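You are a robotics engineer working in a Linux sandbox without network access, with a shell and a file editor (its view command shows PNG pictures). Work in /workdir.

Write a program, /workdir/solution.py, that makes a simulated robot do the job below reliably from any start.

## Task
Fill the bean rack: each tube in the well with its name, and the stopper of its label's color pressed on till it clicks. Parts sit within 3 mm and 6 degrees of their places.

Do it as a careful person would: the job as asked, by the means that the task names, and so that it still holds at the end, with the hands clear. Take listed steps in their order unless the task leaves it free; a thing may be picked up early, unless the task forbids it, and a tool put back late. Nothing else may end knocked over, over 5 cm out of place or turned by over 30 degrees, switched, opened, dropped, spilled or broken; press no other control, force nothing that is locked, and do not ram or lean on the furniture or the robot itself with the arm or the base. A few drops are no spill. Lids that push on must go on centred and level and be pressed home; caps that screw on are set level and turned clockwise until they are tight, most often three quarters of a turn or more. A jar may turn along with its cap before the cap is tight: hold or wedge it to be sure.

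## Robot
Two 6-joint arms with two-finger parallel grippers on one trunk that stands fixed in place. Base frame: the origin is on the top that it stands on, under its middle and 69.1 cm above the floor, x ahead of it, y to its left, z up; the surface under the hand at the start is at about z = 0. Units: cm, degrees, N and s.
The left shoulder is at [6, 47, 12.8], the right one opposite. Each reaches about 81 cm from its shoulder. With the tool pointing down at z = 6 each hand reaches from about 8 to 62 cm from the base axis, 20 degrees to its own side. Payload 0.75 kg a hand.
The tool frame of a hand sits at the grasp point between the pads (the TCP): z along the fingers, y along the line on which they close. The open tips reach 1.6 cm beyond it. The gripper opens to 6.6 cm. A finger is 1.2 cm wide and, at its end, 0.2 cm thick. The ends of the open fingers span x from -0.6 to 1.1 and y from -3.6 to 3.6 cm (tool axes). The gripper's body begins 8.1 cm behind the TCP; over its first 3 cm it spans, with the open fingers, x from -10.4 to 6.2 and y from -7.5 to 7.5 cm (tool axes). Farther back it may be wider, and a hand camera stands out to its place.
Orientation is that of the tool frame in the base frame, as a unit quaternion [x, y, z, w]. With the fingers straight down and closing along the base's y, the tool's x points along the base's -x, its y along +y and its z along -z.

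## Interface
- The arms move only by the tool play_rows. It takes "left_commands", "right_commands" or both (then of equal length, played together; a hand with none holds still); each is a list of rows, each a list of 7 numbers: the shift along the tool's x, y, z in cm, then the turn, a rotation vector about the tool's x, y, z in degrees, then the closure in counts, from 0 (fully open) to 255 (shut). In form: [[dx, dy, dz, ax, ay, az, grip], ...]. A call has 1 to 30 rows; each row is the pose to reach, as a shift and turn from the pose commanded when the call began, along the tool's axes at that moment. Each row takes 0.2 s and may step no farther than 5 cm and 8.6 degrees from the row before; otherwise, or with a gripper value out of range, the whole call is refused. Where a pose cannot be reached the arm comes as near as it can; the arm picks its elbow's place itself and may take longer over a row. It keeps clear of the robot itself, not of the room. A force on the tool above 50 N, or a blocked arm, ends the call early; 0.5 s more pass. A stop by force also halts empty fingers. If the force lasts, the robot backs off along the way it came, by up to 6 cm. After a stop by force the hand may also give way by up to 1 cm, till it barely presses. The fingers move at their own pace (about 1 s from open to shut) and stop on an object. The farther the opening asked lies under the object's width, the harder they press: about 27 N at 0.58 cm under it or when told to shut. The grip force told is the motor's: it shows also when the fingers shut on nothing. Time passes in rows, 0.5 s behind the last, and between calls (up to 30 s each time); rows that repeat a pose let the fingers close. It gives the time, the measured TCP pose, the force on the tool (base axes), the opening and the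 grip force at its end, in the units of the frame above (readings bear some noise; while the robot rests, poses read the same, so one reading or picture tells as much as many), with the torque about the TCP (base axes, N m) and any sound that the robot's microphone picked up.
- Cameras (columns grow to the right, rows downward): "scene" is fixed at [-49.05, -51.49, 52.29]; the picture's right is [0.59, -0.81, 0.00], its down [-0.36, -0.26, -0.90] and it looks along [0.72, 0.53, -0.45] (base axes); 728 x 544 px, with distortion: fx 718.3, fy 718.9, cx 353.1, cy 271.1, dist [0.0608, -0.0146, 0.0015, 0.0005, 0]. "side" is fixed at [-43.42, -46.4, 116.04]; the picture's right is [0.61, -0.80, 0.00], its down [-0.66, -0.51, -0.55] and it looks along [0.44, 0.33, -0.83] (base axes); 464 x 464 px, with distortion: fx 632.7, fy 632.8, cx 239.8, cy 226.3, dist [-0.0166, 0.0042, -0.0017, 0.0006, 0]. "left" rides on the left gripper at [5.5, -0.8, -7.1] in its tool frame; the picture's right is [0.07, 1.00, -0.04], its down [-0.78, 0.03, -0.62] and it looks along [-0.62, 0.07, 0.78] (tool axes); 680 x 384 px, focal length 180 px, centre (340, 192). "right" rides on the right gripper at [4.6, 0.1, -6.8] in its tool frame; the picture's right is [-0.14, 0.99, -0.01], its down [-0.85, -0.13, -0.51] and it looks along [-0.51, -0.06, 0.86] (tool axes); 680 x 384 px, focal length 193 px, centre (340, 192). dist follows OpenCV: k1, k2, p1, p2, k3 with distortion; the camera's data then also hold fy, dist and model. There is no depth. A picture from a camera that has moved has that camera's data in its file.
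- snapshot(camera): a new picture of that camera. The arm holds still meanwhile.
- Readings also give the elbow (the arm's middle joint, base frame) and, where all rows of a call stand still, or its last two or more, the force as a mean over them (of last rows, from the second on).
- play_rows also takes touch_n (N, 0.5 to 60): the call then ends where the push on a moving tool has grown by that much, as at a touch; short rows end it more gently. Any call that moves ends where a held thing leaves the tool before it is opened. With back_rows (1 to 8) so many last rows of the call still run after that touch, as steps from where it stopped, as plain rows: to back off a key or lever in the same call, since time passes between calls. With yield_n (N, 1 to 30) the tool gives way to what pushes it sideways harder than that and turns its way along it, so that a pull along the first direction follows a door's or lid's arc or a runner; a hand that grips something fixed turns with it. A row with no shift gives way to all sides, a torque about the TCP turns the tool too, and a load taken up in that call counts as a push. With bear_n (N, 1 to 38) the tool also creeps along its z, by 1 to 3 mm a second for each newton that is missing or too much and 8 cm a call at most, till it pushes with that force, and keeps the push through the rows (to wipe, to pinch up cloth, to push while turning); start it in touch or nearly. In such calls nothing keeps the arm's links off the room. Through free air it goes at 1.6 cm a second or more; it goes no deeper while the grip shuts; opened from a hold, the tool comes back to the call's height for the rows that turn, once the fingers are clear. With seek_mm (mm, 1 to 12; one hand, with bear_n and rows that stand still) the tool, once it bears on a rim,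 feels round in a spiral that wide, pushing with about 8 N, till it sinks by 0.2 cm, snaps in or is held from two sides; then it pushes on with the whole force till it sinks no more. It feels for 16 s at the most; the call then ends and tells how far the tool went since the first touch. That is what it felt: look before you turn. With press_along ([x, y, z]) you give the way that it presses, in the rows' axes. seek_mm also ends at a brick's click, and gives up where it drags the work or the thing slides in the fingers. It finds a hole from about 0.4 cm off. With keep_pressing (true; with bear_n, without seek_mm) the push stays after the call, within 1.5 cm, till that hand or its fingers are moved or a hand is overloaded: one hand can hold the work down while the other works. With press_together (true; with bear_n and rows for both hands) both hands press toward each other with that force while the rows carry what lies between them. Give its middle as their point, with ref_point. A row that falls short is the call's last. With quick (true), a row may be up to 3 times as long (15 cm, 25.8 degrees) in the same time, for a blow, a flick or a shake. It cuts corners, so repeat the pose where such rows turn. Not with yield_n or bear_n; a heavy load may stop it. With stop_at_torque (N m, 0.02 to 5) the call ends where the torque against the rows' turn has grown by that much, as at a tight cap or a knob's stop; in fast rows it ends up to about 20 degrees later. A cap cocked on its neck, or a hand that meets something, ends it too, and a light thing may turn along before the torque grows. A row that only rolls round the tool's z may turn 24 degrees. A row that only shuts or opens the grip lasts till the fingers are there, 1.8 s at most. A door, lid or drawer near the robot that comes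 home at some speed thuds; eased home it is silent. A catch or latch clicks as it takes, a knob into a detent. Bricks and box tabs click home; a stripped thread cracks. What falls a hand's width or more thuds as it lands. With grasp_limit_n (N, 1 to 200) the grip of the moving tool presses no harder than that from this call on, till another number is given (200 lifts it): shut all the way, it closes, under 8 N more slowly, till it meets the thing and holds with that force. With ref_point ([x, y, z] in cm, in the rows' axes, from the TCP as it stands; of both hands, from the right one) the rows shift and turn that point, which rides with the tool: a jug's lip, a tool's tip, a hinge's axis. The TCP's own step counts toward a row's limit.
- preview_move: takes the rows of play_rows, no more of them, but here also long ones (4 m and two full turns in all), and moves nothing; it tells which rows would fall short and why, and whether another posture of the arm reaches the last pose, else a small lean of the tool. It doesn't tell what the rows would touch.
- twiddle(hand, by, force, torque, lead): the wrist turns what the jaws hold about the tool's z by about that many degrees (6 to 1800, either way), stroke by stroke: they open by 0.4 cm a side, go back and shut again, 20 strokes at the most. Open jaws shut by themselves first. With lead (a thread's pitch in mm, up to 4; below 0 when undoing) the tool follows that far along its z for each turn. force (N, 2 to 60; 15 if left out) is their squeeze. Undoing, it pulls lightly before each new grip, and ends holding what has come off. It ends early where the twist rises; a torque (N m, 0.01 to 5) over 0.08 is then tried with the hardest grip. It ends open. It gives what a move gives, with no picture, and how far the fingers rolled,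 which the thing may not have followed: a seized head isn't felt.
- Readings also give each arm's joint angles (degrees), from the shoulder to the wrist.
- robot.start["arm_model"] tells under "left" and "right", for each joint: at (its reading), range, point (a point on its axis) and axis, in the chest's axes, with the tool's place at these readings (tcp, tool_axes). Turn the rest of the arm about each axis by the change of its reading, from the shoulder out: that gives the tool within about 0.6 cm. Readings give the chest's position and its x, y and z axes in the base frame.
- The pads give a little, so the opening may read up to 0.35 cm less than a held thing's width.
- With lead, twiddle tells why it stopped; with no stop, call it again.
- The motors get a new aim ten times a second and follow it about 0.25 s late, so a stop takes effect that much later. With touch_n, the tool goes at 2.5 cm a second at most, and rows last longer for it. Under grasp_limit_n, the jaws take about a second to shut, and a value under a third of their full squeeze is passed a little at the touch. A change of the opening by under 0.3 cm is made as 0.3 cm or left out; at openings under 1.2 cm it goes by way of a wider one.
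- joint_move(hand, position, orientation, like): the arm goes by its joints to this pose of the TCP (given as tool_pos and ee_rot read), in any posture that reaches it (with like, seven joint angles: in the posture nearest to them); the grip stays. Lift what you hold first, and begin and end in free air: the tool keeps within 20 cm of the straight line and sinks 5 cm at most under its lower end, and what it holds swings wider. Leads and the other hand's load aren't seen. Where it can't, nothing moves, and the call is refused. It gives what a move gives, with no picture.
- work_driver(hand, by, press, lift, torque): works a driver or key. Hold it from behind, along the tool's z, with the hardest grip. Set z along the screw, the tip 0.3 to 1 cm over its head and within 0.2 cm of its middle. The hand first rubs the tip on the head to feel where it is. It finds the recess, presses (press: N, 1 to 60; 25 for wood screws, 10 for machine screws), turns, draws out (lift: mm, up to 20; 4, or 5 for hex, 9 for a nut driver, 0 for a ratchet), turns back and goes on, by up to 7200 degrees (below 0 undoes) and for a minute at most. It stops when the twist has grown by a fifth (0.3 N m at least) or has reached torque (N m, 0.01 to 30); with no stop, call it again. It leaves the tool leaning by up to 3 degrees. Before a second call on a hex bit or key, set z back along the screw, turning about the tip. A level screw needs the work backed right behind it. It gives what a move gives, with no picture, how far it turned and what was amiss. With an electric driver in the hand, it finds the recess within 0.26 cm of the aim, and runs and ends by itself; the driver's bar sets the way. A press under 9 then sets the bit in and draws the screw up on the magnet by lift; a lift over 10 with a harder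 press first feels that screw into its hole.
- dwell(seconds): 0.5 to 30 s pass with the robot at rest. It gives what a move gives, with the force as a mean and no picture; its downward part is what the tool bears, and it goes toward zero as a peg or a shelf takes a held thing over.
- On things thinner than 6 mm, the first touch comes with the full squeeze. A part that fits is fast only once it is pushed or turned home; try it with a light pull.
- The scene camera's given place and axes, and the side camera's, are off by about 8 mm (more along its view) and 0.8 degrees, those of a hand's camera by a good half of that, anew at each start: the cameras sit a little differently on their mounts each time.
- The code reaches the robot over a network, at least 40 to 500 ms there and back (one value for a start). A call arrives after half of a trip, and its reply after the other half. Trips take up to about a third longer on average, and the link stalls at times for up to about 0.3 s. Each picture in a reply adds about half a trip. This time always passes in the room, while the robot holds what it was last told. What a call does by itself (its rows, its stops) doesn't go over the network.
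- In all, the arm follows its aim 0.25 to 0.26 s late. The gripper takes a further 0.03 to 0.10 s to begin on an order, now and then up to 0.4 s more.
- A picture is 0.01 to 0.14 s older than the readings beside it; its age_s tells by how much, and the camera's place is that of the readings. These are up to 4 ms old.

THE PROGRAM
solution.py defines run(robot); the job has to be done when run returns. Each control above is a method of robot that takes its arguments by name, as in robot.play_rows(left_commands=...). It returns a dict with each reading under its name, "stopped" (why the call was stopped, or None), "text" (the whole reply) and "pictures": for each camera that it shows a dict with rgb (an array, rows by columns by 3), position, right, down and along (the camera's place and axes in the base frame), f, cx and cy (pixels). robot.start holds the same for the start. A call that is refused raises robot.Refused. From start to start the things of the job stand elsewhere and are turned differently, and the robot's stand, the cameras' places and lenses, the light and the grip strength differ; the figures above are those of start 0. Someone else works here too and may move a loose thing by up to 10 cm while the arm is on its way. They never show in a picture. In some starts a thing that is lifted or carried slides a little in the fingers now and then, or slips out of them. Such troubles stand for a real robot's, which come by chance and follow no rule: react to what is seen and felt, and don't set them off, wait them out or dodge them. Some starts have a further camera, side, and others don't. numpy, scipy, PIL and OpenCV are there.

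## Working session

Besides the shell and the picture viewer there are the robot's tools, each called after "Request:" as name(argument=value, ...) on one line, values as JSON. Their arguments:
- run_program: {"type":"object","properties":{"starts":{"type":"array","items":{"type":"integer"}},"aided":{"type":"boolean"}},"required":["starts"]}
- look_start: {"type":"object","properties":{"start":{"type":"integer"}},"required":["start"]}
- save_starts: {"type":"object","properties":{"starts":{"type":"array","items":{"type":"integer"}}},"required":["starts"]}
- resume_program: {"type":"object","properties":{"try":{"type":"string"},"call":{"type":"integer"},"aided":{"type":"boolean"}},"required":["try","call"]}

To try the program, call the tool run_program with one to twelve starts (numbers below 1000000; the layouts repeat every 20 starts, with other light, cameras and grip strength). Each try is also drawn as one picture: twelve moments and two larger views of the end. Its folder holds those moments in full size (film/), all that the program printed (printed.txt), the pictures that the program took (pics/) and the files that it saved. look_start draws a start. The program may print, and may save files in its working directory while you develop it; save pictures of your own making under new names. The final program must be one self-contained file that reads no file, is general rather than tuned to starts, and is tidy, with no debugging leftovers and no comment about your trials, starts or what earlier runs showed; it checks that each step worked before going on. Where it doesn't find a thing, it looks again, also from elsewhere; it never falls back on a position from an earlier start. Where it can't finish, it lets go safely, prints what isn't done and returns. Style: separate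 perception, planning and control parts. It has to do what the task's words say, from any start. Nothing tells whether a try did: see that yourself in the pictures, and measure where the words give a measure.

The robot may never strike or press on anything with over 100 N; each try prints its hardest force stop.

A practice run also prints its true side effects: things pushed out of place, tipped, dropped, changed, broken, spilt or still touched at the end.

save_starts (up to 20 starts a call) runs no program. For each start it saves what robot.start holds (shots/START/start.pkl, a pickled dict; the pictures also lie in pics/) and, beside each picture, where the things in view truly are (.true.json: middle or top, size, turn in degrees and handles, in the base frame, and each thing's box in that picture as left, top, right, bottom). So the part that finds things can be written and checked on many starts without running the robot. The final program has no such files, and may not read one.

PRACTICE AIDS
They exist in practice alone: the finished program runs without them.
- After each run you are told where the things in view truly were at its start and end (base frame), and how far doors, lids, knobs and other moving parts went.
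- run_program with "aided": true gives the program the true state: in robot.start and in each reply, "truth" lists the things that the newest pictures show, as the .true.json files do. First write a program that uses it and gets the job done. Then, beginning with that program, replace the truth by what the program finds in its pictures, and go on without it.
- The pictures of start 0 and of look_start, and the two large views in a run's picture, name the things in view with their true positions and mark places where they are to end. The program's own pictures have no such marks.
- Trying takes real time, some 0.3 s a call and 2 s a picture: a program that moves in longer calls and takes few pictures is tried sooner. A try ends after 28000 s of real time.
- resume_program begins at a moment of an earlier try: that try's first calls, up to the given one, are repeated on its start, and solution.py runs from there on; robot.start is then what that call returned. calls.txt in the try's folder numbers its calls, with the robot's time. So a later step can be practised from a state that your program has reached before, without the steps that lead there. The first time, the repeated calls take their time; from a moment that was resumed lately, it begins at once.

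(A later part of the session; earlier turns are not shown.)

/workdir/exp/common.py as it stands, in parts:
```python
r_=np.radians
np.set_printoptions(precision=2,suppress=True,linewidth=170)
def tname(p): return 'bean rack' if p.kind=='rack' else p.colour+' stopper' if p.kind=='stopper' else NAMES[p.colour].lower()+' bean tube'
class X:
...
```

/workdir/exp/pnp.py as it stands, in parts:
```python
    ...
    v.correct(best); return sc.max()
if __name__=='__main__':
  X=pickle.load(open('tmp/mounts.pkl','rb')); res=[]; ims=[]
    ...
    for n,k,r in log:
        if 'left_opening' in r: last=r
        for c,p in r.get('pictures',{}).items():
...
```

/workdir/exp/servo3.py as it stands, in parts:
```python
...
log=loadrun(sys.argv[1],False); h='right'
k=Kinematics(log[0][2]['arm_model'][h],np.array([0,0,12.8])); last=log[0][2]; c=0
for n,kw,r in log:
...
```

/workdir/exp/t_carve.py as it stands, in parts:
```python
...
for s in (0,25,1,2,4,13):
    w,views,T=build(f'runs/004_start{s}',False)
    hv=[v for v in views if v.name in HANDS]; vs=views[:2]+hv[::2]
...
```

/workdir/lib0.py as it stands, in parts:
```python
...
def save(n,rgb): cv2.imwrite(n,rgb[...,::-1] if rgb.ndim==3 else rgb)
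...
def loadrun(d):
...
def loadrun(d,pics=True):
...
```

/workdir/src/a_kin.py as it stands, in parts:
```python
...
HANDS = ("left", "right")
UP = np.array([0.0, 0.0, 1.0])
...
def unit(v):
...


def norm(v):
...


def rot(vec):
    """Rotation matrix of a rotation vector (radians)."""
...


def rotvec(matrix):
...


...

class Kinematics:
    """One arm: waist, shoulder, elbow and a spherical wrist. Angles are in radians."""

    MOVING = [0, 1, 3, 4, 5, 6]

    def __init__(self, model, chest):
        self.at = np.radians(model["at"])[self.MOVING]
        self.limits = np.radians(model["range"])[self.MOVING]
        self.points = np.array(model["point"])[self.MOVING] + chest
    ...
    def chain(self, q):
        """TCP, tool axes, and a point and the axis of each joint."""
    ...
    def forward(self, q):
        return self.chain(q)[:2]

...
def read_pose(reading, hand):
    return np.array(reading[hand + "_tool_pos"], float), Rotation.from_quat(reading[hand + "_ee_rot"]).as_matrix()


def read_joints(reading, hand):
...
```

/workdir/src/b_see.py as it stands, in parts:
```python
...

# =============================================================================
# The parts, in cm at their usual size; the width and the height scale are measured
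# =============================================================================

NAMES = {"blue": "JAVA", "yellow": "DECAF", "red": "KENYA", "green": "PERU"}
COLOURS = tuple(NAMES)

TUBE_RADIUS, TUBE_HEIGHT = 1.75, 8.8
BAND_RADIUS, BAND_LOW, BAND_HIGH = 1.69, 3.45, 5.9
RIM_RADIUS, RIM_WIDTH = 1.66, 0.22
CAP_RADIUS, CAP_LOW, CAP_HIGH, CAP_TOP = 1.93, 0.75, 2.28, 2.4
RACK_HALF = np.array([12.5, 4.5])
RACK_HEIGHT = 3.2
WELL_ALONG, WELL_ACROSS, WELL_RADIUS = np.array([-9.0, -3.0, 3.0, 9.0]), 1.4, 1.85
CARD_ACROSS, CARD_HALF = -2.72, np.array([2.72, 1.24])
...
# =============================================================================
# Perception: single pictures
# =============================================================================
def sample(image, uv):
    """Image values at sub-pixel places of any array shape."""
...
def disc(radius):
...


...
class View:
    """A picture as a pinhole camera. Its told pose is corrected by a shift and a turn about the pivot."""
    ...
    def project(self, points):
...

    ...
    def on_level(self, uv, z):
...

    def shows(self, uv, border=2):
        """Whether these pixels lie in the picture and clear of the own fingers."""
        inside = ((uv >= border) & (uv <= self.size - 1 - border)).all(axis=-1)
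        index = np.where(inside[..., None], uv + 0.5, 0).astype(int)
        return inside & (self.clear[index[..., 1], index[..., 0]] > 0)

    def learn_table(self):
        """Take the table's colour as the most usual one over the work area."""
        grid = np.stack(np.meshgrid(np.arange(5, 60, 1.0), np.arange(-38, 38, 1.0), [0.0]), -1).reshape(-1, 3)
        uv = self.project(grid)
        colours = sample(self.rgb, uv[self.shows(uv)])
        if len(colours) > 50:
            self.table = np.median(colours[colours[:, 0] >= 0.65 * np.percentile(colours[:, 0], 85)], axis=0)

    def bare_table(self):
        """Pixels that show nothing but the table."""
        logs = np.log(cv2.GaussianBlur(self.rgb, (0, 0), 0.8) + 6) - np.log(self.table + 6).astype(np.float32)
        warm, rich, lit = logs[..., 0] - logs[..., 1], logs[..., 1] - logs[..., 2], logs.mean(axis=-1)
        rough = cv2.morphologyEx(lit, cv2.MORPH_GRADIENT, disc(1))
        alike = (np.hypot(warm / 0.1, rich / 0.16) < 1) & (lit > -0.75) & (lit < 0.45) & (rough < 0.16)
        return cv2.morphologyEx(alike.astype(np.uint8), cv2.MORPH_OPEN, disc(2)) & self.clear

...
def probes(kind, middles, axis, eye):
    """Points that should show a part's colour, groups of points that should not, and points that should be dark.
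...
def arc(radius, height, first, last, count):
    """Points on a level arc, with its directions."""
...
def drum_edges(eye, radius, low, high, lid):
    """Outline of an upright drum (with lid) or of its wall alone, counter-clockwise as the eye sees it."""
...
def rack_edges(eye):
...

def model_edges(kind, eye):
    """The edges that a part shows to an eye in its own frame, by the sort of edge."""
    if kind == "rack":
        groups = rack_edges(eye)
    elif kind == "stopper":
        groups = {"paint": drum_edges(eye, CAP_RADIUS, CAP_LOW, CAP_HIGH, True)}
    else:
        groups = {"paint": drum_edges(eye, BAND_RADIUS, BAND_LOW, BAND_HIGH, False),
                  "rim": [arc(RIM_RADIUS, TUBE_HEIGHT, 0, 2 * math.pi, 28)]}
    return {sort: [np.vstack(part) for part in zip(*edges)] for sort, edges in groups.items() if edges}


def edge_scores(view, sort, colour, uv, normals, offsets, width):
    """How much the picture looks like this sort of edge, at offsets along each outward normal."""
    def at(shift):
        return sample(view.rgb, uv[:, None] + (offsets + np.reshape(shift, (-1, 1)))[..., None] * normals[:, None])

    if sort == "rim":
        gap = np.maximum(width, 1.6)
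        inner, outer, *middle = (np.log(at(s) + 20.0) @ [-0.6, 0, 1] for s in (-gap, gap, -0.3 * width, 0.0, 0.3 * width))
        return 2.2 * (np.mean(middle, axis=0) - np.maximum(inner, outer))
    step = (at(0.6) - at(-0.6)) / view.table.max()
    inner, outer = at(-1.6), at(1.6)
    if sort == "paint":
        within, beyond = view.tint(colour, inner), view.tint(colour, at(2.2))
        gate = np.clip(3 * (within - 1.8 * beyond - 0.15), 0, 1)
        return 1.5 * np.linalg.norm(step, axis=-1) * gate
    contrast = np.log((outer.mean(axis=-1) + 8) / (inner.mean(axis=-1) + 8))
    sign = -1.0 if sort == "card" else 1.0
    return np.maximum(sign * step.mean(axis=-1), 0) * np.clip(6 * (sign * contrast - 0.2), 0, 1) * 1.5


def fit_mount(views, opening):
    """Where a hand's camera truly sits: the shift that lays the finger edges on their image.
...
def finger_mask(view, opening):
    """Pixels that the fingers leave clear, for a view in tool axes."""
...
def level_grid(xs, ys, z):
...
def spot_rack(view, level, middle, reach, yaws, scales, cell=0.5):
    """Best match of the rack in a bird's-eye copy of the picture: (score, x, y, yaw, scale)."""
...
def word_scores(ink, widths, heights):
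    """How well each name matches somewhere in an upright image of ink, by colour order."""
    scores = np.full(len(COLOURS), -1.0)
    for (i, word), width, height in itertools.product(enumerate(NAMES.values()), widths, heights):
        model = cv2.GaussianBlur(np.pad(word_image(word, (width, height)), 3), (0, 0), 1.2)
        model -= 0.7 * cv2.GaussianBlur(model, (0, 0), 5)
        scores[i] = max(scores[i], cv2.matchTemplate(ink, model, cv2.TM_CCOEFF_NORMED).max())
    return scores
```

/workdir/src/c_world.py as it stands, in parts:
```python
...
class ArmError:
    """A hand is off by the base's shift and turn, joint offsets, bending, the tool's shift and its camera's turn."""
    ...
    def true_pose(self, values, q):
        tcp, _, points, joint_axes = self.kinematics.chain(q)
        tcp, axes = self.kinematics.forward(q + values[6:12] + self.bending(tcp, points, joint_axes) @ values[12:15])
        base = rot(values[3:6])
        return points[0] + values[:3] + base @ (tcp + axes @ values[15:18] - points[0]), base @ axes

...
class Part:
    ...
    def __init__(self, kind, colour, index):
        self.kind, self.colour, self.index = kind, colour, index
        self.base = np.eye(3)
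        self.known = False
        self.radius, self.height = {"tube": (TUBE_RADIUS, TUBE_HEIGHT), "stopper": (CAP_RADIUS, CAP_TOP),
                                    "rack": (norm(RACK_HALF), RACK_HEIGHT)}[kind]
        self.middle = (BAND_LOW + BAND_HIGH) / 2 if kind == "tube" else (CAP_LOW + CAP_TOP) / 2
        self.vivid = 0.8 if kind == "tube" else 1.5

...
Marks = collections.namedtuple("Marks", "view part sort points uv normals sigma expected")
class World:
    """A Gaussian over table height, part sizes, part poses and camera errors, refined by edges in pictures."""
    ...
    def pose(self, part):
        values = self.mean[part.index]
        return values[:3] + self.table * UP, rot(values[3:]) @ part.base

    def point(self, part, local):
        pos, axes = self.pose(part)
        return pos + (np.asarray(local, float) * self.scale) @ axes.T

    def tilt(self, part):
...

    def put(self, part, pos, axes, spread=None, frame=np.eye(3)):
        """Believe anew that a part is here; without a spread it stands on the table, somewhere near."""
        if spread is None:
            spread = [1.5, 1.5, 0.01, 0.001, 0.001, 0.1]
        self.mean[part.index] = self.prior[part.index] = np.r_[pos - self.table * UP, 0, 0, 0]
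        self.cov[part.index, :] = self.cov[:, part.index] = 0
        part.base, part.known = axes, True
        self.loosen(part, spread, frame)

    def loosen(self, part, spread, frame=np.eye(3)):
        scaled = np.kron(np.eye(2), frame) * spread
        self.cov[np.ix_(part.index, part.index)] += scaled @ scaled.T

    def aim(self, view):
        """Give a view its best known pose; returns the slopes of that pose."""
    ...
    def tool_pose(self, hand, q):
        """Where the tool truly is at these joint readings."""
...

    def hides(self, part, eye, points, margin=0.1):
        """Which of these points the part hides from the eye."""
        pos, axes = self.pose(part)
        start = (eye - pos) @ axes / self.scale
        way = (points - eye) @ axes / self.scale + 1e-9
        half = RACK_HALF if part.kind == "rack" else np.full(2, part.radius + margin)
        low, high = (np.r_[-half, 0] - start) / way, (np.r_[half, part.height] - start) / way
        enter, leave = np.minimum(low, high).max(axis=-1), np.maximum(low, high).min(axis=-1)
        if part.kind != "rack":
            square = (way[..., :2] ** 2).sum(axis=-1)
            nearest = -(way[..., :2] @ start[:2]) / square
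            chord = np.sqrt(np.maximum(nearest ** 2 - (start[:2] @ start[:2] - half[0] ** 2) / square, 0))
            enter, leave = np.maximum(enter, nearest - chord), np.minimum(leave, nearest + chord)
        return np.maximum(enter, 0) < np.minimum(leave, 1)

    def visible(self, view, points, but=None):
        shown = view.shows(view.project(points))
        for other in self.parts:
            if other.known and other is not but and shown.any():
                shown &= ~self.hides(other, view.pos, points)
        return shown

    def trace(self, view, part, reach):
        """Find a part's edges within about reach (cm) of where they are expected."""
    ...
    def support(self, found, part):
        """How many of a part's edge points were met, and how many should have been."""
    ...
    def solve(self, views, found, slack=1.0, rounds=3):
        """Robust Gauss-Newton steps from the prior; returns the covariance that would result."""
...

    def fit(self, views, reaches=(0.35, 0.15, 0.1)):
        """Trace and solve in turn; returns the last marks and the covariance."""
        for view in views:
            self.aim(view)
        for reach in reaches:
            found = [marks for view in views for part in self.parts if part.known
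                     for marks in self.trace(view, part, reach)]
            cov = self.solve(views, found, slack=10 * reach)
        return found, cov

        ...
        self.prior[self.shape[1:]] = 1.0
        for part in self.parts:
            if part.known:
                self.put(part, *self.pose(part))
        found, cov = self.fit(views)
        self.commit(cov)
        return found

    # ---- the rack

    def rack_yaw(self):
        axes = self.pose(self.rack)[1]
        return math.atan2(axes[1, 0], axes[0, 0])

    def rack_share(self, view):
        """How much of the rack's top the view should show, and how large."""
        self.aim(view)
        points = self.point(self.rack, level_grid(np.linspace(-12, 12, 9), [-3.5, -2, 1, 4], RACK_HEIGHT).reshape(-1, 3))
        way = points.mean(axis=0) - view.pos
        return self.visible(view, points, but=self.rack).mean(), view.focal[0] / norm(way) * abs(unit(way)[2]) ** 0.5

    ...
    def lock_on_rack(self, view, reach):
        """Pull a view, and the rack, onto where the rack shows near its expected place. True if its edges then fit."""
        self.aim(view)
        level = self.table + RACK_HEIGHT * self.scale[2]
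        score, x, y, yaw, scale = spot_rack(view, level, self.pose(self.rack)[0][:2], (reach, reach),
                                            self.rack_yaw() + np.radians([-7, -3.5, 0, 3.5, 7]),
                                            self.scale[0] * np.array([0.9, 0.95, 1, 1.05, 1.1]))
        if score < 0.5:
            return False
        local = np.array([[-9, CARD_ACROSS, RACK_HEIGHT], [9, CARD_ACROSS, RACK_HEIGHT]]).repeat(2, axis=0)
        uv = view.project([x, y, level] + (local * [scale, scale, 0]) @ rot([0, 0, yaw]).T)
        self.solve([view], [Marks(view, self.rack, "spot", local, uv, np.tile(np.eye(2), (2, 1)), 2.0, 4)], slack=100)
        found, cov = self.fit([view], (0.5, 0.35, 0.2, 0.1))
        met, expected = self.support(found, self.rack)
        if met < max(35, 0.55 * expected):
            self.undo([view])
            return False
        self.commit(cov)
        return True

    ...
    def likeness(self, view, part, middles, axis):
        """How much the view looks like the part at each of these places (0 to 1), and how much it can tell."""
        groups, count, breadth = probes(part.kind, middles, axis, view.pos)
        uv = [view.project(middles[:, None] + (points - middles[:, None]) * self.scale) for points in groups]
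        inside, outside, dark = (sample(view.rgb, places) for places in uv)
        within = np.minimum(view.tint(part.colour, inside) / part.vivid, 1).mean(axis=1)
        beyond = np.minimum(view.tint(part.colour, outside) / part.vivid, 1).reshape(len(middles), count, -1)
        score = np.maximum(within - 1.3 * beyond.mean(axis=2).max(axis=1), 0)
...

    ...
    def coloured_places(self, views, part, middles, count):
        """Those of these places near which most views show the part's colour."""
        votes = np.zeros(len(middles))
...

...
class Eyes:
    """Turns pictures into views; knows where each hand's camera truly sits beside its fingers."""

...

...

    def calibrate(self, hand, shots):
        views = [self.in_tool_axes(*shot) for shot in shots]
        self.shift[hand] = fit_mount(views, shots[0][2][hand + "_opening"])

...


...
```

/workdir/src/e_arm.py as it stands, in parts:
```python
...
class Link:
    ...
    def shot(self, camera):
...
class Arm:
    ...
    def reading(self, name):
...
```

View /workdir/tmp/g.png

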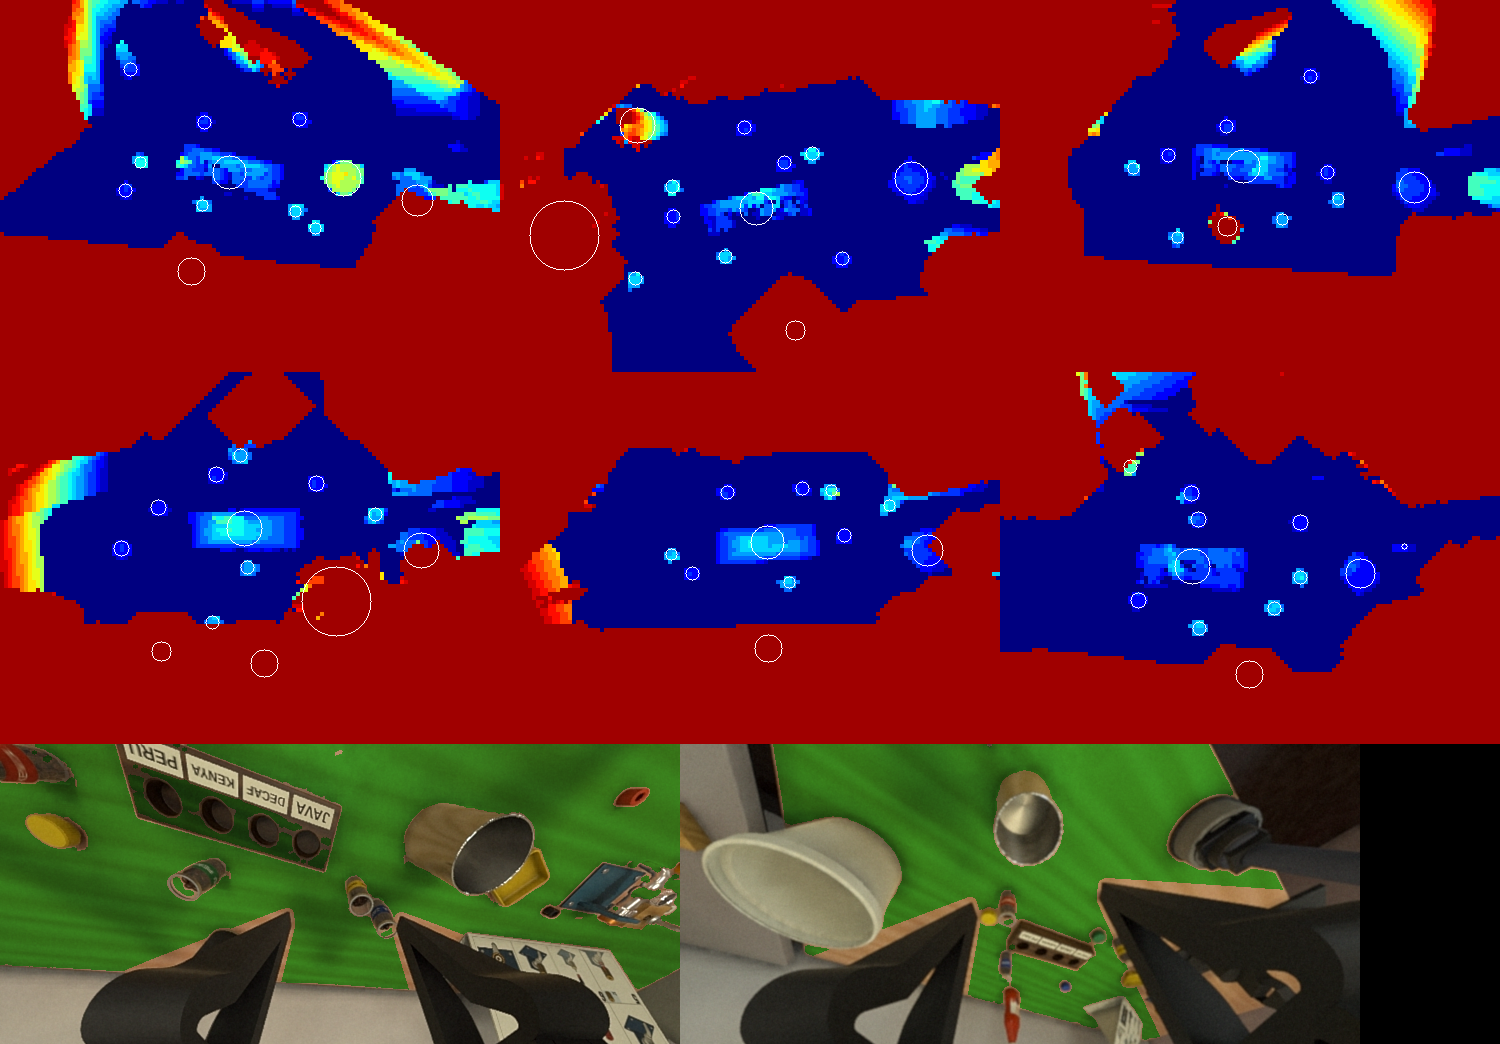

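```bash
cd /workdir && export OPENBLAS_NUM_THREADS=1 && python - <<'E'
s=open('src/a_kin.py').read()
s=s.replace('''class Kinematics:''','''def turn_onto(a, b):
    """The least rotation that lays unit vector a on b."""
    axis = np.cross(a, b)
    return rot((unit(axis) if norm(axis) > 1e-9 else np.roll(a, 1)) * math.atan2(norm(axis), a @ b))


class Pose(collections.namedtuple("Pose", "pos axes")):
    """A frame: its origin and, as columns, its axes."""

    def __matmul__(self, other):
        return Pose(self.apply(other.pos), self.axes @ other.axes)

    def apply(self, points):
        return self.pos + points @ self.axes.T

    def inverse(self):
        return Pose(-self.pos @ self.axes, self.axes.T)

    def shifted(self, shift):
        return Pose(self.pos + shift, self.axes)

    def raised(self, height):
        return self.shifted(height * UP)

    def toward(self, other, share):
        return Pose(self.pos + share * (other.pos - self.pos), self.axes @ rot(share * rotvec(self.axes.T @ other.axes)))


class Kinematics:''')
s=s.replace("        return self.chain(q)[:2]","        return Pose(*self.chain(q)[:2])")
s=s.replace('''    return np.array(reading[hand + "_tool_pos"], float), Rotation.from_quat(reading[hand + "_ee_rot"]).as_matrix()''',
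'''    return Pose(np.array(reading[hand + "_tool_pos"], float), Rotation.from_quat(reading[hand + "_ee_rot"]).as_matrix())''')
open('src/a_kin.py','w').write(s)

s=open('src/b_see.py').read()
s=s.replace("RACK_HALF = ","PLUG_RADIUS, PLUG_DEPTH = 1.5, 0.8\nRACK_HALF = ",1).replace("RACK_HEIGHT = 3.2","RACK_HEIGHT, WELL_FLOOR = 3.2, 0.58")
s=s.replace('''

# =============================================================================
# Perception: single pictures''','''

@functools.lru_cache(maxsize=64)
def hand_balls(opening):
    """Balls (x, y, z, radius) in tool axes that outline the fingers, the gripper's body and the wrist."""
    balls = [(5.3, y, -7.0, 1.0) for y in (-0.8, 0.8)] + [(0, 0, z, 5.0) for z in (-15, -20)]
    for back, side in itertools.product((0, 1.2, 2.4, 3.6, 4.9, 6.3, 7.8), (-1, 1)):
        xs = np.linspace(-0.2 - 0.36 * back, 0.8 + 0.28 * back, 3)
        ys = opening / 2 + np.array([0.1 * back, min(0.25 + 0.39 * back, 2.7)])
        balls += [(x, side * y, 1.6 - back, 0.0) for x in xs for y in ys]
    balls += [(x, y, -9.6, 1.5) for x in np.linspace(-8.9, 4.7, 8) for y in np.linspace(-6, 6, 7)]
    return np.array(balls)


def arm_balls(kinematics, q, tool, opening):
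    """Middles and radii of the balls that outline a hand, then those of its forearm and upper arm."""
    balls, points = hand_balls(round(opening, 1)), kinematics.chain(q)[2]
    links = np.vstack([np.linspace(points[4], points[2], 8), np.linspace(points[2], points[1], 7)[1:]])
    return np.vstack([tool.apply(balls[:, :3]), links]), np.r_[balls[:, 3], [4.2] * 7, [5.0] * 7]


# =============================================================================
# Perception: single pictures''',1)
s=s.replace("(lit > -0.75)","(lit > -0.45)")
s=s.replace('''    def learn_table(self):''','''    def cover(self, middles, radii):
        """Leave out the pixels behind these balls."""
        ways = middles - self.pos
        depths = ways @ self.axes[:, 2]
        ahead = depths > 0.35 * np.linalg.norm(ways, axis=1)
        sizes = np.maximum(radii, 0.6) * self.focal[0] / np.maximum(depths, 1)
        for uv, size in zip(self.project(middles)[ahead], sizes[ahead]):
            cv2.circle(self.clear, (round(uv[0]), round(uv[1])), round(size), 0, -1)

    def learn_table(self):''')
s=s.replace("clear of the own fingers","clear of the robot")
a=s.index('def model_edges'); b=s.index('def edge_scores')
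s=s[:a]+'''def pierces(eye, points, low, high, radius=None, ends=(0, 1)):
    """Whether the lines from the eye to the points meet a box, or an upright drum within it."""
    way = points - eye + 1e-9
    first, second = (low - eye) / way, (high - eye) / way
    enter, leave = np.minimum(first, second).max(axis=-1), np.maximum(first, second).min(axis=-1)
    if radius:
        square = (way[..., :2] ** 2).sum(axis=-1)
        nearest = -(way[..., :2] @ eye[:2]) / square
        chord = np.sqrt(np.maximum(nearest ** 2 - (eye[:2] @ eye[:2] - radius ** 2) / square, 0))
        enter, leave = np.maximum(enter, nearest - chord), np.minimum(leave, nearest + chord)
    return np.maximum(enter, ends[0]) < np.minimum(leave, ends[1])


def stopper_edges(eye):
    """The joint outline of a stopper's head and plug."""
    drums, edges = [(CAP_RADIUS, CAP_LOW, CAP_HIGH), (PLUG_RADIUS, 0.1, CAP_LOW)], []
    for (radius, low, high), (other, *levels) in zip(drums, drums[::-1]):
        flip = np.array([1, -1, -1]) if eye[2] < low else np.ones(3)
        outline = drum_edges(eye * flip, radius, *sorted((low * flip[2], high * flip[2])), True)
        points, directions = (np.vstack(column) * flip for column in zip(*outline))
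        free = ~pierces(eye, points, [-9, -9, levels[0] - 0.05], [9, 9, levels[1] + 0.05], other + 0.1, (0, 2))
        edges.append((points[free], directions[free]))
    return edges


def model_edges(kind, eye):
    """The edges that a part shows to an eye in its own frame, by the sort of edge."""
    if kind == "rack":
        groups = rack_edges(eye)
    elif kind == "stopper":
        groups = {"paint": stopper_edges(eye)}
    else:
        groups = {"paint": drum_edges(eye, BAND_RADIUS, BAND_LOW, BAND_HIGH, False),
                  "rim": [arc(RIM_RADIUS, TUBE_HEIGHT, 0, 2 * math.pi, 28)] if eye[2] > TUBE_HEIGHT else []}
    return {sort: [np.vstack(column) for column in zip(*edges)] for sort, edges in groups.items() if edges}


'''+s[b:]
open('src/b_see.py','w').write(s)

s=open('src/c_world.py').read()
a=s.index('    # ---- the rack')
s=s[:a].rstrip()+'\n'
s=s.replace("        self.known = False\n","        self.known = False\n        self.hold = None\n")
s=s.replace("return values[:3] + self.table * UP, rot(values[3:]) @ part.base","return Pose(values[:3] + self.table * UP, rot(values[3:]) @ part.base)")
s=s.replace('''        pos, axes = self.pose(part)
        return pos + (np.asarray(local, float) * self.scale) @ axes.T
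''','''        return self.pose(part).apply(np.asarray(local, float) * self.scale)
''')
s=s.replace("return points[0] + values[:3] + base @ (tcp + axes @ values[15:18] - points[0]), base @ axes","return Pose(points[0] + values[:3] + base @ (tcp + axes @ values[15:18] - points[0]), base @ axes)")
a=s.index('    def put('); b=s.index('    def loosen(')
s=s[:a]+'''    def put(self, part, pose, spread, frame=np.eye(3)):
        """Believe anew that a part has this pose, give or take these shifts and turns in the frame's axes."""
        self.mean[part.index] = self.prior[part.index] = np.r_[pose.pos - self.table * UP, 0, 0, 0]
        self.cov[part.index, :] = self.cov[:, part.index] = 0
        part.base, part.known = pose.axes, True
        self.loosen(part, spread, frame)

    def stand(self, part, pos, axes=np.eye(3), spread=1.5):
        """Believe anew that a part stands on the table near here."""
        turn = 0.1 if part.kind == "rack" else 0.001
        self.put(part, Pose(np.r_[pos[:2], self.table], axes), [spread, spread, 0.01, 0.001, 0.001, turn])

    def drift(self, hand):
        """An arm's error changes a little from posture to posture."""
        index = self.errors[hand][1][:3]
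        self.cov[index, index] += 0.03 ** 2

'''+s[b:]
a=s.index('    def hides('); b=s.index('    def visible(')
s=s[:a]+'''    def distance(self, part, points):
        """How far points lie outside a part."""
        local = self.pose(part).inverse().apply(points) / self.scale - part.height / 2 * UP
        if part.kind == "rack":
            beyond = abs(local) - [*RACK_HALF, part.height / 2]
        else:
            beyond = np.stack([np.hypot(local[..., 0], local[..., 1]) - part.radius, abs(local[..., 2]) - part.height / 2], -1)
        return np.linalg.norm(np.maximum(beyond, 0), axis=-1) + np.minimum(beyond.max(axis=-1), 0)

    def hides(self, part, eye, points):
        """Which of these points the part hides from the eye."""
        frame = self.pose(part).inverse()
        radius = None if part.kind == "rack" else part.radius + 0.1
        half = np.full(2, radius) if radius else RACK_HALF
        return pierces(frame.apply(eye) / self.scale, frame.apply(points) / self.scale,
                       np.r_[-half, 0], np.r_[half, part.height - 0.15], radius)

'''+s[b:]
a=s.index('    def fit(')
s=s[:a]+'''    def fit(self, views, parts, reaches=(0.35, 0.15, 0.1)):
        """Trace and solve in turn; returns the last marks and the covariance. Commit or undo it afterwards."""
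        for view in views:
            self.aim(view)
        for reach in reaches:
            found = [marks for view in views for part in parts for marks in self.trace(view, part, reach)]
            cov = self.solve(views, found, slack=10 * reach)
        return found, cov

    def commit(self, cov):
        self.prior, self.cov = self.mean.copy(), (cov + cov.T) / 2

    def undo(self, views):
        self.mean = self.prior.copy()
        for view in views:
            view.jitter = np.zeros(6)
            self.aim(view)

    def forget_certainty(self):
        """Keep the sizes and camera errors as first values only, so that pictures don't count twice."""
        count = self.rack.index[0]
        self.cov[:count, :] = self.cov[:, :count] = 0
        self.cov[:count, :count] = np.diag(self.spread[:count] ** 2)
        self.prior[:count] = 0
        self.prior[self.shape[1:]] = 1.0

    def known_parts(self):
        return [part for part in self.parts if part.known]

    def well(self, number, height):
        return self.point(self.rack, [WELL_ALONG[number], WELL_ACROSS, height])
'''
open('src/c_world.py','w').write(s)
E
cat > src/c2_find.py <<'E'
from c_world import *  # DEV

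# =============================================================================
# Perception: finding, reading and following things
# =============================================================================

class Eyes:
    """Turns pictures into views; knows where each hand's camera truly sits beside its fingers."""

    def __init__(self, world, kinematics):
        self.world, self.kinematics, self.shift = world, kinematics, {}

    def calibrate(self, hand, shots):
        views = [View(hand, picture) for _, picture, _ in shots]
        views[0].pos, views[0].axes = read_pose(shots[0][2], hand).inverse() @ Pose(views[0].pos, views[0].axes)
        self.shift[hand] = fit_mount(views, shots[0][2][hand + "_opening"])

    def view(self, name, picture, reading):
        view = View(name, picture)
        if name in HANDS:
            tool = read_pose(reading, name)
            view.pivot, view.joints = tool.pos, read_joints(reading, name)
            view.told_pos = view.told_pos + tool.axes @ self.shift[name]
            view.pos, view.axes = tool.inverse() @ Pose(view.told_pos, view.told_axes)
            view.clear = finger_mask(view, reading[name + "_opening"])
        self.world.aim(view)
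        for hand in set(HANDS) - {name}:
            q = read_joints(reading, hand)
            view.cover(*arm_balls(self.kinematics[hand], q, self.world.tool_pose(hand, q), reading[hand + "_opening"]))
        view.learn_table()
        return view


class RackFinder:
    """Finds the rack, ties the cameras to it and reads its cards."""

    def __init__(self, world):
        self.world, self.rack = world, world.rack

    def share(self, view):
        """How much of the rack's top the view should show, and how large."""
        self.world.aim(view)
        local = level_grid(np.linspace(-12, 12, 9), [-3.5, -2, 1, 4], RACK_HEIGHT).reshape(-1, 3)
        points = self.world.point(self.rack, local)
        way = points.mean(axis=0) - view.pos
        return self.world.visible(view, points, but=self.rack).mean(), view.focal[0] / norm(way) * abs(unit(way)[2]) ** 0.5

    def lock(self, view, reach):
        """Pull a view, and the rack, onto where the rack shows near its expected place. True if its edges then fit."""
        world = self.world
        world.aim(view)
        level, (pos, axes) = world.table + RACK_HEIGHT * world.scale[2], world.pose(self.rack)
        score, x, y, yaw, scale = spot_rack(view, level, pos[:2], (reach, reach),
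                                            math.atan2(axes[1, 0], axes[0, 0]) + np.radians([-7, -3.5, 0, 3.5, 7]),
                                            world.scale[0] * np.array([0.9, 0.95, 1, 1.05, 1.1]))
        if score < 0.45:
            return False
        local = np.array([[-9, CARD_ACROSS, RACK_HEIGHT], [9, CARD_ACROSS, RACK_HEIGHT]]).repeat(2, axis=0)
        uv = view.project([x, y, level] + (local * [scale, scale, 0]) @ rot([0, 0, yaw]).T)
        world.solve([view], [Marks(view, self.rack, "spot", local, uv, np.tile(np.eye(2), (2, 1)), 2.0, 4)], slack=100)
        found, cov = world.fit([view], [self.rack], (0.5, 0.35, 0.2, 0.1))
        met, expected = world.support(found, self.rack)
        if met < max(35, 0.55 * expected):
            world.undo([view])
            return False
        world.commit(cov)
        return True

    def spots(self, views):
        """Places where a view seems to show the rack: clear ones as they turn up, then the others."""
        world, doubtful = self.world, []
        for view in views:
            world.aim(view)
            score, x, y, yaw, _ = spot_rack(view, world.table + RACK_HEIGHT * world.scale[2], (32, 0), (26, 34),
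                                            np.radians(np.arange(0, 360, 7.5)), [world.scale[0]], cell=0.75)
            if score > 0.7:
                yield view, x, y, yaw
            elif score > 0.45:
                doubtful.append((score, (view, x, y, yaw)))
        yield from (spot for _, spot in sorted(doubtful, key=lambda entry: -entry[0]))

    def find(self, views):
        """The well of each name, once the rack is found by its edges and its cards; else None."""
        world = self.world
        before = world.prior.copy(), world.cov.copy()
        for first, x, y, yaw in self.spots(views):
            world.stand(self.rack, [x, y], rot([0, 0, yaw]), spread=4)
            if self.lock(first, 2):
                locked = collections.Counter([first.name])
                for view in sorted(views, key=lambda v: -self.share(v)[0] ** 3 * self.share(v)[1]):
                    if locked[view.name] < (3 if view.name in HANDS else 1) and self.share(view)[0] > 0.5:
                        locked[view.name] += self.lock(view, 4 if locked[view.name] else 9)
                names, margin = best_order(np.array([self.read_card(views, along) for along in WELL_ALONG]))
                if margin > 0.35:
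                    return {name: well for well, name in enumerate(names)}
            world.prior, world.cov = before[0].copy(), before[1].copy()
            world.undo(views)
        self.rack.known = False
        return None

    def read_card(self, views, along):
        grid = level_grid(along + np.linspace(-2.65, 2.65, 80), CARD_ACROSS + np.linspace(1.1, -1.1, 34), RACK_HEIGHT)
        points, shots = self.world.point(self.rack, grid.transpose(1, 0, 2)), []
        for view in views:
            self.world.aim(view)
            if self.world.visible(view, points[::8, ::8], but=self.rack).all():
                uv = view.project(points)
                shots.append((min(norm(uv[17, 0] - uv[17, -1]), 2.5 * norm(uv[0, 40] - uv[-1, 40])), view, uv))
        total, weights = np.zeros(len(NAMES)), 1e-6
        for size, view, uv in sorted(shots, key=lambda shot: -shot[0])[:4]:
            ink = -sample(view.sharp, uv).mean(axis=-1).astype(np.float32)
            scores = word_scores(ink - 0.7 * cv2.GaussianBlur(ink, (0, 0), 5), (62, 66, 70, 73), (14, 17, 20))
            weight = size * max(scores.max(), 0.01) ** 2
            total, weights = total + weight * scores, weights + weight
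        return total / weights


def best_order(scores):
    """The name for each row of word scores, and how clearly that order wins."""
    rows = range(len(scores))
    orders = sorted(((scores[rows, order].sum(), order) for order in itertools.permutations(rows)), reverse=True)
    return [NAMES[k] for k in orders[0][1]], min(orders[0][0] - orders[1][0], scores[rows, orders[0][1]].min())


class PartFinder:
    """Finds tubes and stoppers by the colour that they show in several views, however they lie."""

    def __init__(self, world):
        self.world = world

    def likeness(self, view, part, middles, axis):
        """How much the view looks like the part at each of these places (0 to 1), and how much it can tell."""
        groups, count, breadth = probes(part.kind, middles, axis, view.pos)
        uv = [view.project(middles[:, None] + (points - middles[:, None]) * self.world.scale) for points in groups]
        inside, outside, dark = (sample(view.rgb, places) for places in uv)
        within = np.minimum(view.tint(part.colour, inside) / part.vivid, 1).mean(axis=1)
        beyond = np.minimum(view.tint(part.colour, outside) / part.vivid, 1).reshape(len(middles), count, -1)
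        score = np.maximum(within - 1.3 * beyond.mean(axis=2).max(axis=1), 0)
        if dark.size:
            score *= np.interp(dark.mean(axis=(1, 2)) / view.table.mean(), [0.1, 0.25, 0.65, 0.85], [0.3, 1, 1, 0.3])
        pixels = breadth * view.focal[0] / np.maximum((middles - view.pos) @ view.axes[:, 2], 1)
        shown = (view.shows(uv[0]).mean(axis=1) > 0.8) & self.world.visible(view, groups[0].mean(axis=1), but=part)
        return score, np.clip((pixels - 2) / 8, 0, 1) * shown

    def evidence(self, views, part, middles, axis):
        """For each place, the mean likeness over the views that would show the part; less where they are few."""
        scores, weights = np.array([self.likeness(view, part, middles, axis) for view in views]).transpose(1, 0, 2)
        return (scores * weights).sum(axis=0) / (weights.sum(axis=0) + 1.5)

    @staticmethod
    def coloured_places(views, part, middles, count):
        """Those of these places near which most views show the part's colour."""
        votes = np.zeros(len(middles))
        for view in views:
            tint = np.minimum(view.tint(part.colour, view.rgb[::2, ::2]) / part.vivid, 1).astype(np.float32)
            near = cv2.GaussianBlur(tint, (0, 0), 2) - 0.7 * cv2.blur(tint, (31, 31))
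            uv = view.project(middles + (part.kind == "tube") * unit((view.pos - middles) * [1, 1, 0]))
            votes += np.clip(sample(near, uv / 2), 0, part.vivid / 2) * view.shows(uv)
        return middles[np.argsort(-votes)[:count]]

    def guesses(self, views, part, heights, axes, count):
        """The likeliest poses with the coloured middle at one of these heights and one of these axes."""
        world, cell = self.world, 0.5 if len(heights) == 1 else 0.8
        grid = np.stack(np.meshgrid(np.arange(-10, 72, cell), np.arange(-56, 56, cell), world.table + heights), -1)
        middles = grid.reshape(-1, 3)
        for other in world.known_parts():
            middles = middles[world.distance(other, middles) > 0.5]
        middles, best = self.coloured_places(views, part, middles, 1200 if len(heights) == 1 else 400), []
        for axis in axes:
            evidence = self.evidence(views, part, middles, axis)
            foot = middles[evidence.argmax()] - part.middle * world.scale[2] * axis
            best.append((evidence.max(), Pose(foot, turn_onto(UP, axis))))
        return [pose for evidence, pose in sorted(best, key=lambda guess: -guess[0])[:count] if evidence > 0.12]

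    def rate(self, views, part):
        """How well the views bear out the part's present pose: its colours, and its edges once fitted."""
        world = self.world
        met, expected = world.support(world.fit(views, [part], (0.5, 0.25, 0.1))[0], part)
        pose = world.pose(part)
        evidence = self.evidence(views, part, world.point(part, [part.middle * UP]), pose.axes[:, 2])[0]
        world.undo(views)
        return math.sqrt(evidence * met / (expected + 30)), pose

    def try_poses(self, views, part, poses):
        rated = []
        for pose in poses:
            self.world.put(part, pose, [0.6] * 3 + [0.2, 0.2, 0.001], pose.axes)
            rated.append(self.rate(views, part))
        part.known = False
        return rated

    def flipped(self, part, pose):
        return pose @ Pose(2 * part.middle * self.world.scale[2] * UP, rot([math.pi, 0, 0]))

    def find(self, views, part):
        """Look for a part where it was, then upright on the table, then anywhere and anyhow. True if it is found."""
        world = self.world
        tilted = [rot([0, 0, turn]) @ rot([0, tilt, 0]) @ UP
                  for tilt, count in ((0, 1), (0.55, 8), (1.1, 12), (1.57, 18), (2.1, 8), (3.14, 1))
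                  for turn in np.arange(count) * 2 * math.pi / count]
        stages = (lambda: [world.pose(part)] if part.known else [],
                  lambda: self.guesses(views, part, np.array([part.middle * world.scale[2]]), [UP], 1),
                  lambda: self.guesses(views, part, np.arange(1.0, 13, 0.8), tilted, 4))
        rated, enough = [(0.0, None)], 0.5 if part.kind == "tube" else 0.7
        for stage in stages:
            poses = stage()
            rated += self.try_poses(views, part, poses + [self.flipped(part, pose) for pose in poses])
            rating, pose = max(rated, key=lambda entry: entry[0])
            if rating > enough:
                break
        print("   find", part, np.round([r for r, _ in rated[1:]], 2), None if pose is None else (pose.pos.round(1), pose.axes[:, 2].round(2)))  # DEV2
        if rating < 0.55 * enough:
            return False
        if pose.axes[2, 2] > 0.97 and pose.pos[2] < world.table + 1 and world.distance(world.rack, pose.pos + UP) > 0:
            world.stand(part, pose.apply(part.middle * UP))
        else:
            world.put(part, pose, [0.5] * 3 + [0.1, 0.1, 0.001], pose.axes)
        return True


class Tracker:
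    """Follows known parts from one look to the next."""

    def __init__(self, world):
        self.world = world

    def borne_out(self, found, part):
        met, expected = self.world.support(found, part)
        return met >= max(12, (0.4 if part.kind == "tube" else 0.5) * expected)

    def update(self, views):
        """Refine all by the parts that show where they are expected; returns those, and the ones that fail to show."""
        world = self.world
        found, _ = world.fit(views, world.known_parts(), (0.35, 0.15))
        seen = [part for part in world.known_parts()
                if any(self.borne_out([marks for marks in found if marks.view is view], part) for view in views)]
        close = [marks for marks in found if marks.view.name in HANDS]
        missed = [part for part in world.known_parts() if part not in seen and world.support(close, part)[1] >= 24]
        world.undo(views)
        found, cov = world.fit(views, seen)
        world.commit(cov)
        self.found = found  # DEV2
        return seen, missed

    def follow_slide(self, views, part, tool):
        """Believe a held part to be where the views show it between the fingers. False if they don't show it."""
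        world = self.world

        def tried(hold, spread):
            world.put(part, tool @ hold, spread, tool.axes)
            found, _ = world.fit(views, [part])
            close = [marks for marks in found if marks.view.name in HANDS]
            result = world.support(close, part), tool.inverse() @ world.pose(part)
            world.undo(views)
            return result

        firm, loose = [0.08, 0.05, 0.08, 0.015, 0.025, 0.015], [0.5, 0.08, 0.5, 0.03, 0.2, 0.03]
        (met, expected), _ = tried(part.hold, firm)
        if met < 0.75 * expected:
            starts = []
            for x, z, turn in itertools.product(np.arange(-1.5, 1.6, 0.5), np.arange(-1, 3.1, 0.5), (-0.5, -0.25, 0, 0.25, 0.5)):
                hold = Pose(np.array([x, 0, z]), rot([0, turn, 0])) @ part.hold
                world.put(part, tool @ hold, firm)
                starts.append((sum(len(marks.uv) for marks in world.trace(views[0], part, 0.2)), hold))
            starts.sort(key=lambda start: -start[0])
            slid = max((tried(hold, loose) for hold in [part.hold] + [hold for _, hold in starts[:4]]), key=lambda r: r[0][0])
            print("   slide?", (met, expected), slid[0], (slid[1].pos - part.hold.pos).round(2))  # DEV2
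            if slid[0][0] > 1.15 * met + 2:
                (met, expected), part.hold = slid
        world.put(part, tool @ part.hold, firm, tool.axes)
        return met >= 0.35 * expected


class Clutter:
    """The heights of all else on the table: what no view sees through counts as solid."""

    XS, YS, ZS = np.arange(-14.0, 86), np.arange(-64.0, 65), np.arange(0.5, 25, 1.5)
    TALLEST, WALL = 25.5, 66

    def __init__(self, world):
        self.world = world
        self.set_heights(np.full((len(self.XS), len(self.YS)), self.TALLEST))

    def set_heights(self, heights):
        self.heights = np.where((heights >= self.TALLEST) & (self.XS[:, None] >= self.WALL), 60, heights)
        free = np.arange(45) > self.heights[..., None] - 0.5
        self.room = ndimage.distance_transform_edt(free).astype(np.float32) - 0.5

    def distance(self, points):
        cells = np.moveaxis(points - [self.XS[0], self.YS[0], self.world.table], -1, 0)
        return ndimage.map_coordinates(self.room, cells, order=1, mode="nearest")

    def hides(self, eye, point):
        return self.distance(np.linspace(point, eye, 80)).min() < 1.0

    def carve(self, views, bases):
        """Cut away the space through which these views see the table, and what known things account for."""
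        world = self.world
        grid = np.stack(np.meshgrid(self.XS, self.YS, world.table + self.ZS, indexing="ij"), -1)
        looks = [(view, view.project(grid).astype(np.float32)) for view in views]
        shown = np.array([view.shows(uv) for view, uv in looks])
        bare = np.array([sample(view.bare_table(), uv) > 0 for view, uv in looks]) & shown
        solid = bare.sum(axis=0) < np.clip(0.2 * shown.sum(axis=0), 0.5, 1.5)
        table, blocked = cv2.erode((~solid[..., 0]).astype(np.uint8), disc(1)), 0
        for (view, uv), covered in zip(looks, shown & ~bare):
            behind = view.on_level(uv, world.table)[..., 1::-1] - [self.YS[0] - 1, self.XS[0] - 1]
            blocked = blocked + covered * sample(np.pad(table, 1), behind)
        for part in world.known_parts():
            if not part.hold:
                solid &= ~(world.distance(part, grid) < 1.6).any(axis=-1, keepdims=True)
        for base, radius in bases:
            solid &= np.linalg.norm((grid - base)[..., :2], axis=-1) > radius
        feet = cv2.morphologyEx(solid[..., 0].astype(np.uint8), cv2.MORPH_OPEN, np.ones((2, 2), np.uint8))
        near_feet, afloat = cv2.dilate(feet, disc(3)) > 0, solid & (blocked >= 4)
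        standing = feet > 0
        for level in range(len(self.ZS)):
            standing = solid[..., level] & near_feet & ndimage.binary_dilation(standing)
            broad = cv2.morphologyEx(afloat[..., level].astype(np.uint8), cv2.MORPH_OPEN, disc(2))
            solid[..., level] = standing | (cv2.dilate(broad, disc(1)) > 0)
        self.set_heights((solid * (self.ZS + 1.0)).max(axis=-1))
E
python - <<'E'
s=open('/workdir/src/b_see.py').read()
s=s.replace('''NAMES = {"blue": "JAVA", "yellow": "DECAF", "red": "KENYA", "green": "PERU"}
COLOURS = tuple(NAMES)''','''NAMES = ("JAVA", "DECAF", "KENYA", "PERU")
COLOURS = ("blue", "yellow", "red", "green")''').replace("enumerate(NAMES.values())","enumerate(NAMES)").replace(", by colour order.",".").replace("np.full(len(COLOURS), -1.0)","np.full(len(NAMES), -1.0)")
open('/workdir/src/b_see.py','w').write(s)
E
cat > exp/t_map.py <<'E'
import sys,time; sys.path.insert(0,'/workdir')
from lib0 import *
from c2_find import *
NM=dict(zip(COLOURS,NAMES))
nm=lambda p:'bean rack' if p.kind=='rack' else p.colour+' stopper' if p.kind=='stopper' else NM[p.colour].lower()+' bean tube'
def build(d,side=True,step=2):
    log=loadrun(d); st=log[0][2]; T={t['name']:t for t in st['truth']}; shots=[]
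    for n,k,r in log:
        if 'left_opening' in r: last=r
        for c,p in r.get('pictures',{}).items():
            if c in HANDS and last[c+'_opening']<6: continue
            if c not in HANDS and (sum(s[0]==c for s in shots)>=1 or n=='start' or (c=='side' and not side)): continue
            shots.append((c,p,last))
    shots=[s for s in shots if s[0] not in HANDS]+[s for s in shots if s[0] in HANDS][4::step]
    K={c:Kinematics(st['arm_model'][c],np.array([0,0,12.8])) for c in HANDS}
    w=World({c:ArmError(K[c]) if c in HANDS else FixedError for c in st['pictures']})
    t=time.time(); eyes=Eyes(w,K)
    for h in HANDS: eyes.calibrate(h,[s for s in shots if s[0]==h])
    views=[eyes.view(*s) for s in shots]
    t1=time.time(); ok=RackFinder(w).find(views); t2=time.time(); F=PartFinder(w)
    for group in (w.stoppers,w.tubes):
        for p in group.values(): F.find(views,p)
        w.forget_certainty(); f,cov=w.fit(views,w.known_parts()); w.commit(cov)
    t3=time.time(); C=Clutter(w); C.carve(views,[(K[h].shoulder,15) for h in HANDS]+[(np.zeros(3),7)]); t4=time.time()
    print(d,ok,np.diff([t,t1,t2,t3,t4]).round(1))
    print('  err',np.array([w.pose(p)[0][:2]-T[nm(p)]['centre'][:2] for p in w.parts]).T.round(2).tolist())
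    return w,views,T,C
def hmap(C,T):
    im=cv2.applyColorMap(np.clip(C.heights*9,0,255).astype(np.uint8),cv2.COLORMAP_JET)[...,::-1]; im=cv2.resize(im,None,fx=3,fy=3,interpolation=0).copy()
    for n,t in T.items():
        c=t['centre']; cv2.circle(im,(int((c[1]+64.5)*3),int((c[0]+14.5)*3)),int(t['size'][1]*1.5),(255,255,255),1)
    return im
if __name__=='__main__':
  ims=[]
  for s in (0,25,1,2,4,6):
    w,views,T,C=build(f'runs/004_start{s}',False); ims.append(hmap(C,T))
    if s==0:
        o=[]
        for v in (views[0],views[8]):
            i=v.sharp.copy(); i[v.clear==0]//=np.uint8([1,2,2])
            for uv in v.project(np.linspace([0,0,0],[-15,0,60],13)): cv2.circle(i,np.clip(uv,-999,9999).astype(int),2,(0,255,0))
            o.append(cv2.resize(i,None,fx=.7,fy=.7))
  save('tmp/g.png',grid([grid(ims,3),grid(o,2)],1)[:990])
E
python exp/t_map.py > tmp/o.txt; grep -v find tmp/o.txt; grep find tmp/o.txt | sed 's/(array.*//' | awk '{$1="";printf "%s;",$0} NR%8==0{print ""}'
```

```text
runs/004_start0 {'JAVA': 0, 'DECAF': 1, 'KENYA': 2, 'PERU': 3} [0.5 1.3 5.9 0.7]
  err [[-0.1, -0.17, -0.15, -0.11, -0.06, -0.12, -0.02, -0.09, -0.05], [0.15, 0.12, 0.08, 0.11, 0.09, 0.15, 0.1, 0.07, 0.09]]
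runs/004_start25 {'DECAF': 0, 'JAVA': 1, 'KENYA': 2, 'PERU': 3} [0.4 1.6 3.9 0.7]
  err [[0.43, 0.45, 0.47, 0.43, 0.3, 0.48, 0.4, 0.4, 0.42], [0.09, 0.01, 0.03, 0.02, 0.16, 0.06, 0.06, 0.05, 0.04]]
runs/004_start1 {'PERU': 0, 'KENYA': 1, 'DECAF': 2, 'JAVA': 3} [0.5 1.6 3.8 0.7]
  err [[-0.0, 0.13, -0.04, 0.15, -0.15, -0.04, 0.11, -0.12, 0.14], [0.03, -0.08, -0.07, -0.06, 0.07, 0.15, -0.0, 0.06, -0.02]]
runs/004_start2 {'KENYA': 0, 'JAVA': 1, 'DECAF': 2, 'PERU': 3} [0.4 1.4 3.7 0.7]
  err [[0.29, 0.3, 0.04, 0.29, 0.35, 0.14, 0.45, 0.46, 0.33], [0.24, 0.37, 0.16, 0.5, 0.08, 0.16, 0.49, 0.38, 0.16]]
runs/004_start4 {'DECAF': 0, 'JAVA': 1, 'PERU': 2, 'KENYA': 3} [0.4 1.4 3.8 0.7]
  err [[0.23, 0.27, 0.22, 0.23, 0.28, 0.25, 0.22, 0.28, 0.3], [-0.1, -0.08, -0.11, -0.09, -0.14, -0.15, -0.05, -0.12, -0.11]]
runs/004_start6 {'PERU': 0, 'DECAF': 1, 'JAVA': 2, 'KENYA': 3} [0.4 2.6 5.9 0.7]
  err [[0.56, 0.64, 0.53, 0.47, 0.52, 0.55, 0.56, 0.5, 0.54], [0.01, -0.03, 0.01, 0.04, 0.05, -0.08, 0.02, 0.03, -0.04]]
 blue stopper [0.77 0.77]; yellow stopper [0.78 0.77]; red stopper [0.78 0.77]; green stopper [0.86 0.86]; blue tube [0.47 0.36 0.35 0.22 0.38 0.27 0.07 0. 0.18 0.18]; yellow tube [0.76 0.75]; red tube [0.64 0.55]; green tube [0.71 0.66];
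 blue stopper [0.87 0.84]; yellow stopper [0.84 0.83]; red stopper [0.71 0.68]; green stopper [0.78 0.77]; blue tube [0.62 0.66]; yellow tube [0.76 0.69]; red tube [0.5 0.45]; green tube [0.53 0.63];
 blue stopper [0.88 0.87]; yellow stopper [0.75 0.76]; red stopper [0.8 0.79]; green stopper [0.89 0.88]; blue tube [0.62 0.56]; yellow tube [0.57 0.52]; red tube [0.7 0.68]; green tube [0.6 0.5];
 blue stopper [0.85 0.84]; yellow stopper [0.77 0.77]; red stopper [0.75 0.75]; green stopper [0.83 0.83]; blue tube [0.64 0.57]; yellow tube [0.6 0.55]; red tube [0.68 0.66]; green tube [0.71 0.63];
 blue stopper [0.85 0.84]; yellow stopper [0.77 0.76]; red stopper [0.81 0.79]; green stopper [0.82 0.8 ]; blue tube [0.57 0.47]; yellow tube [0.71 0.7 ]; red tube [0.63 0.58]; green tube [0.61 0.59];
 blue stopper [0.87 0.87]; yellow stopper [0.78 0.76]; red stopper [0.82 0.8 ]; green stopper [0.86 0.85]; blue tube [0.74 0.74]; yellow tube [0.61 0.61]; red tube [0.47 0.47 0.07 0. 0.22 0.25 0.1 0.33 0.2 0.28]; green tube [0.57 0.67];
```

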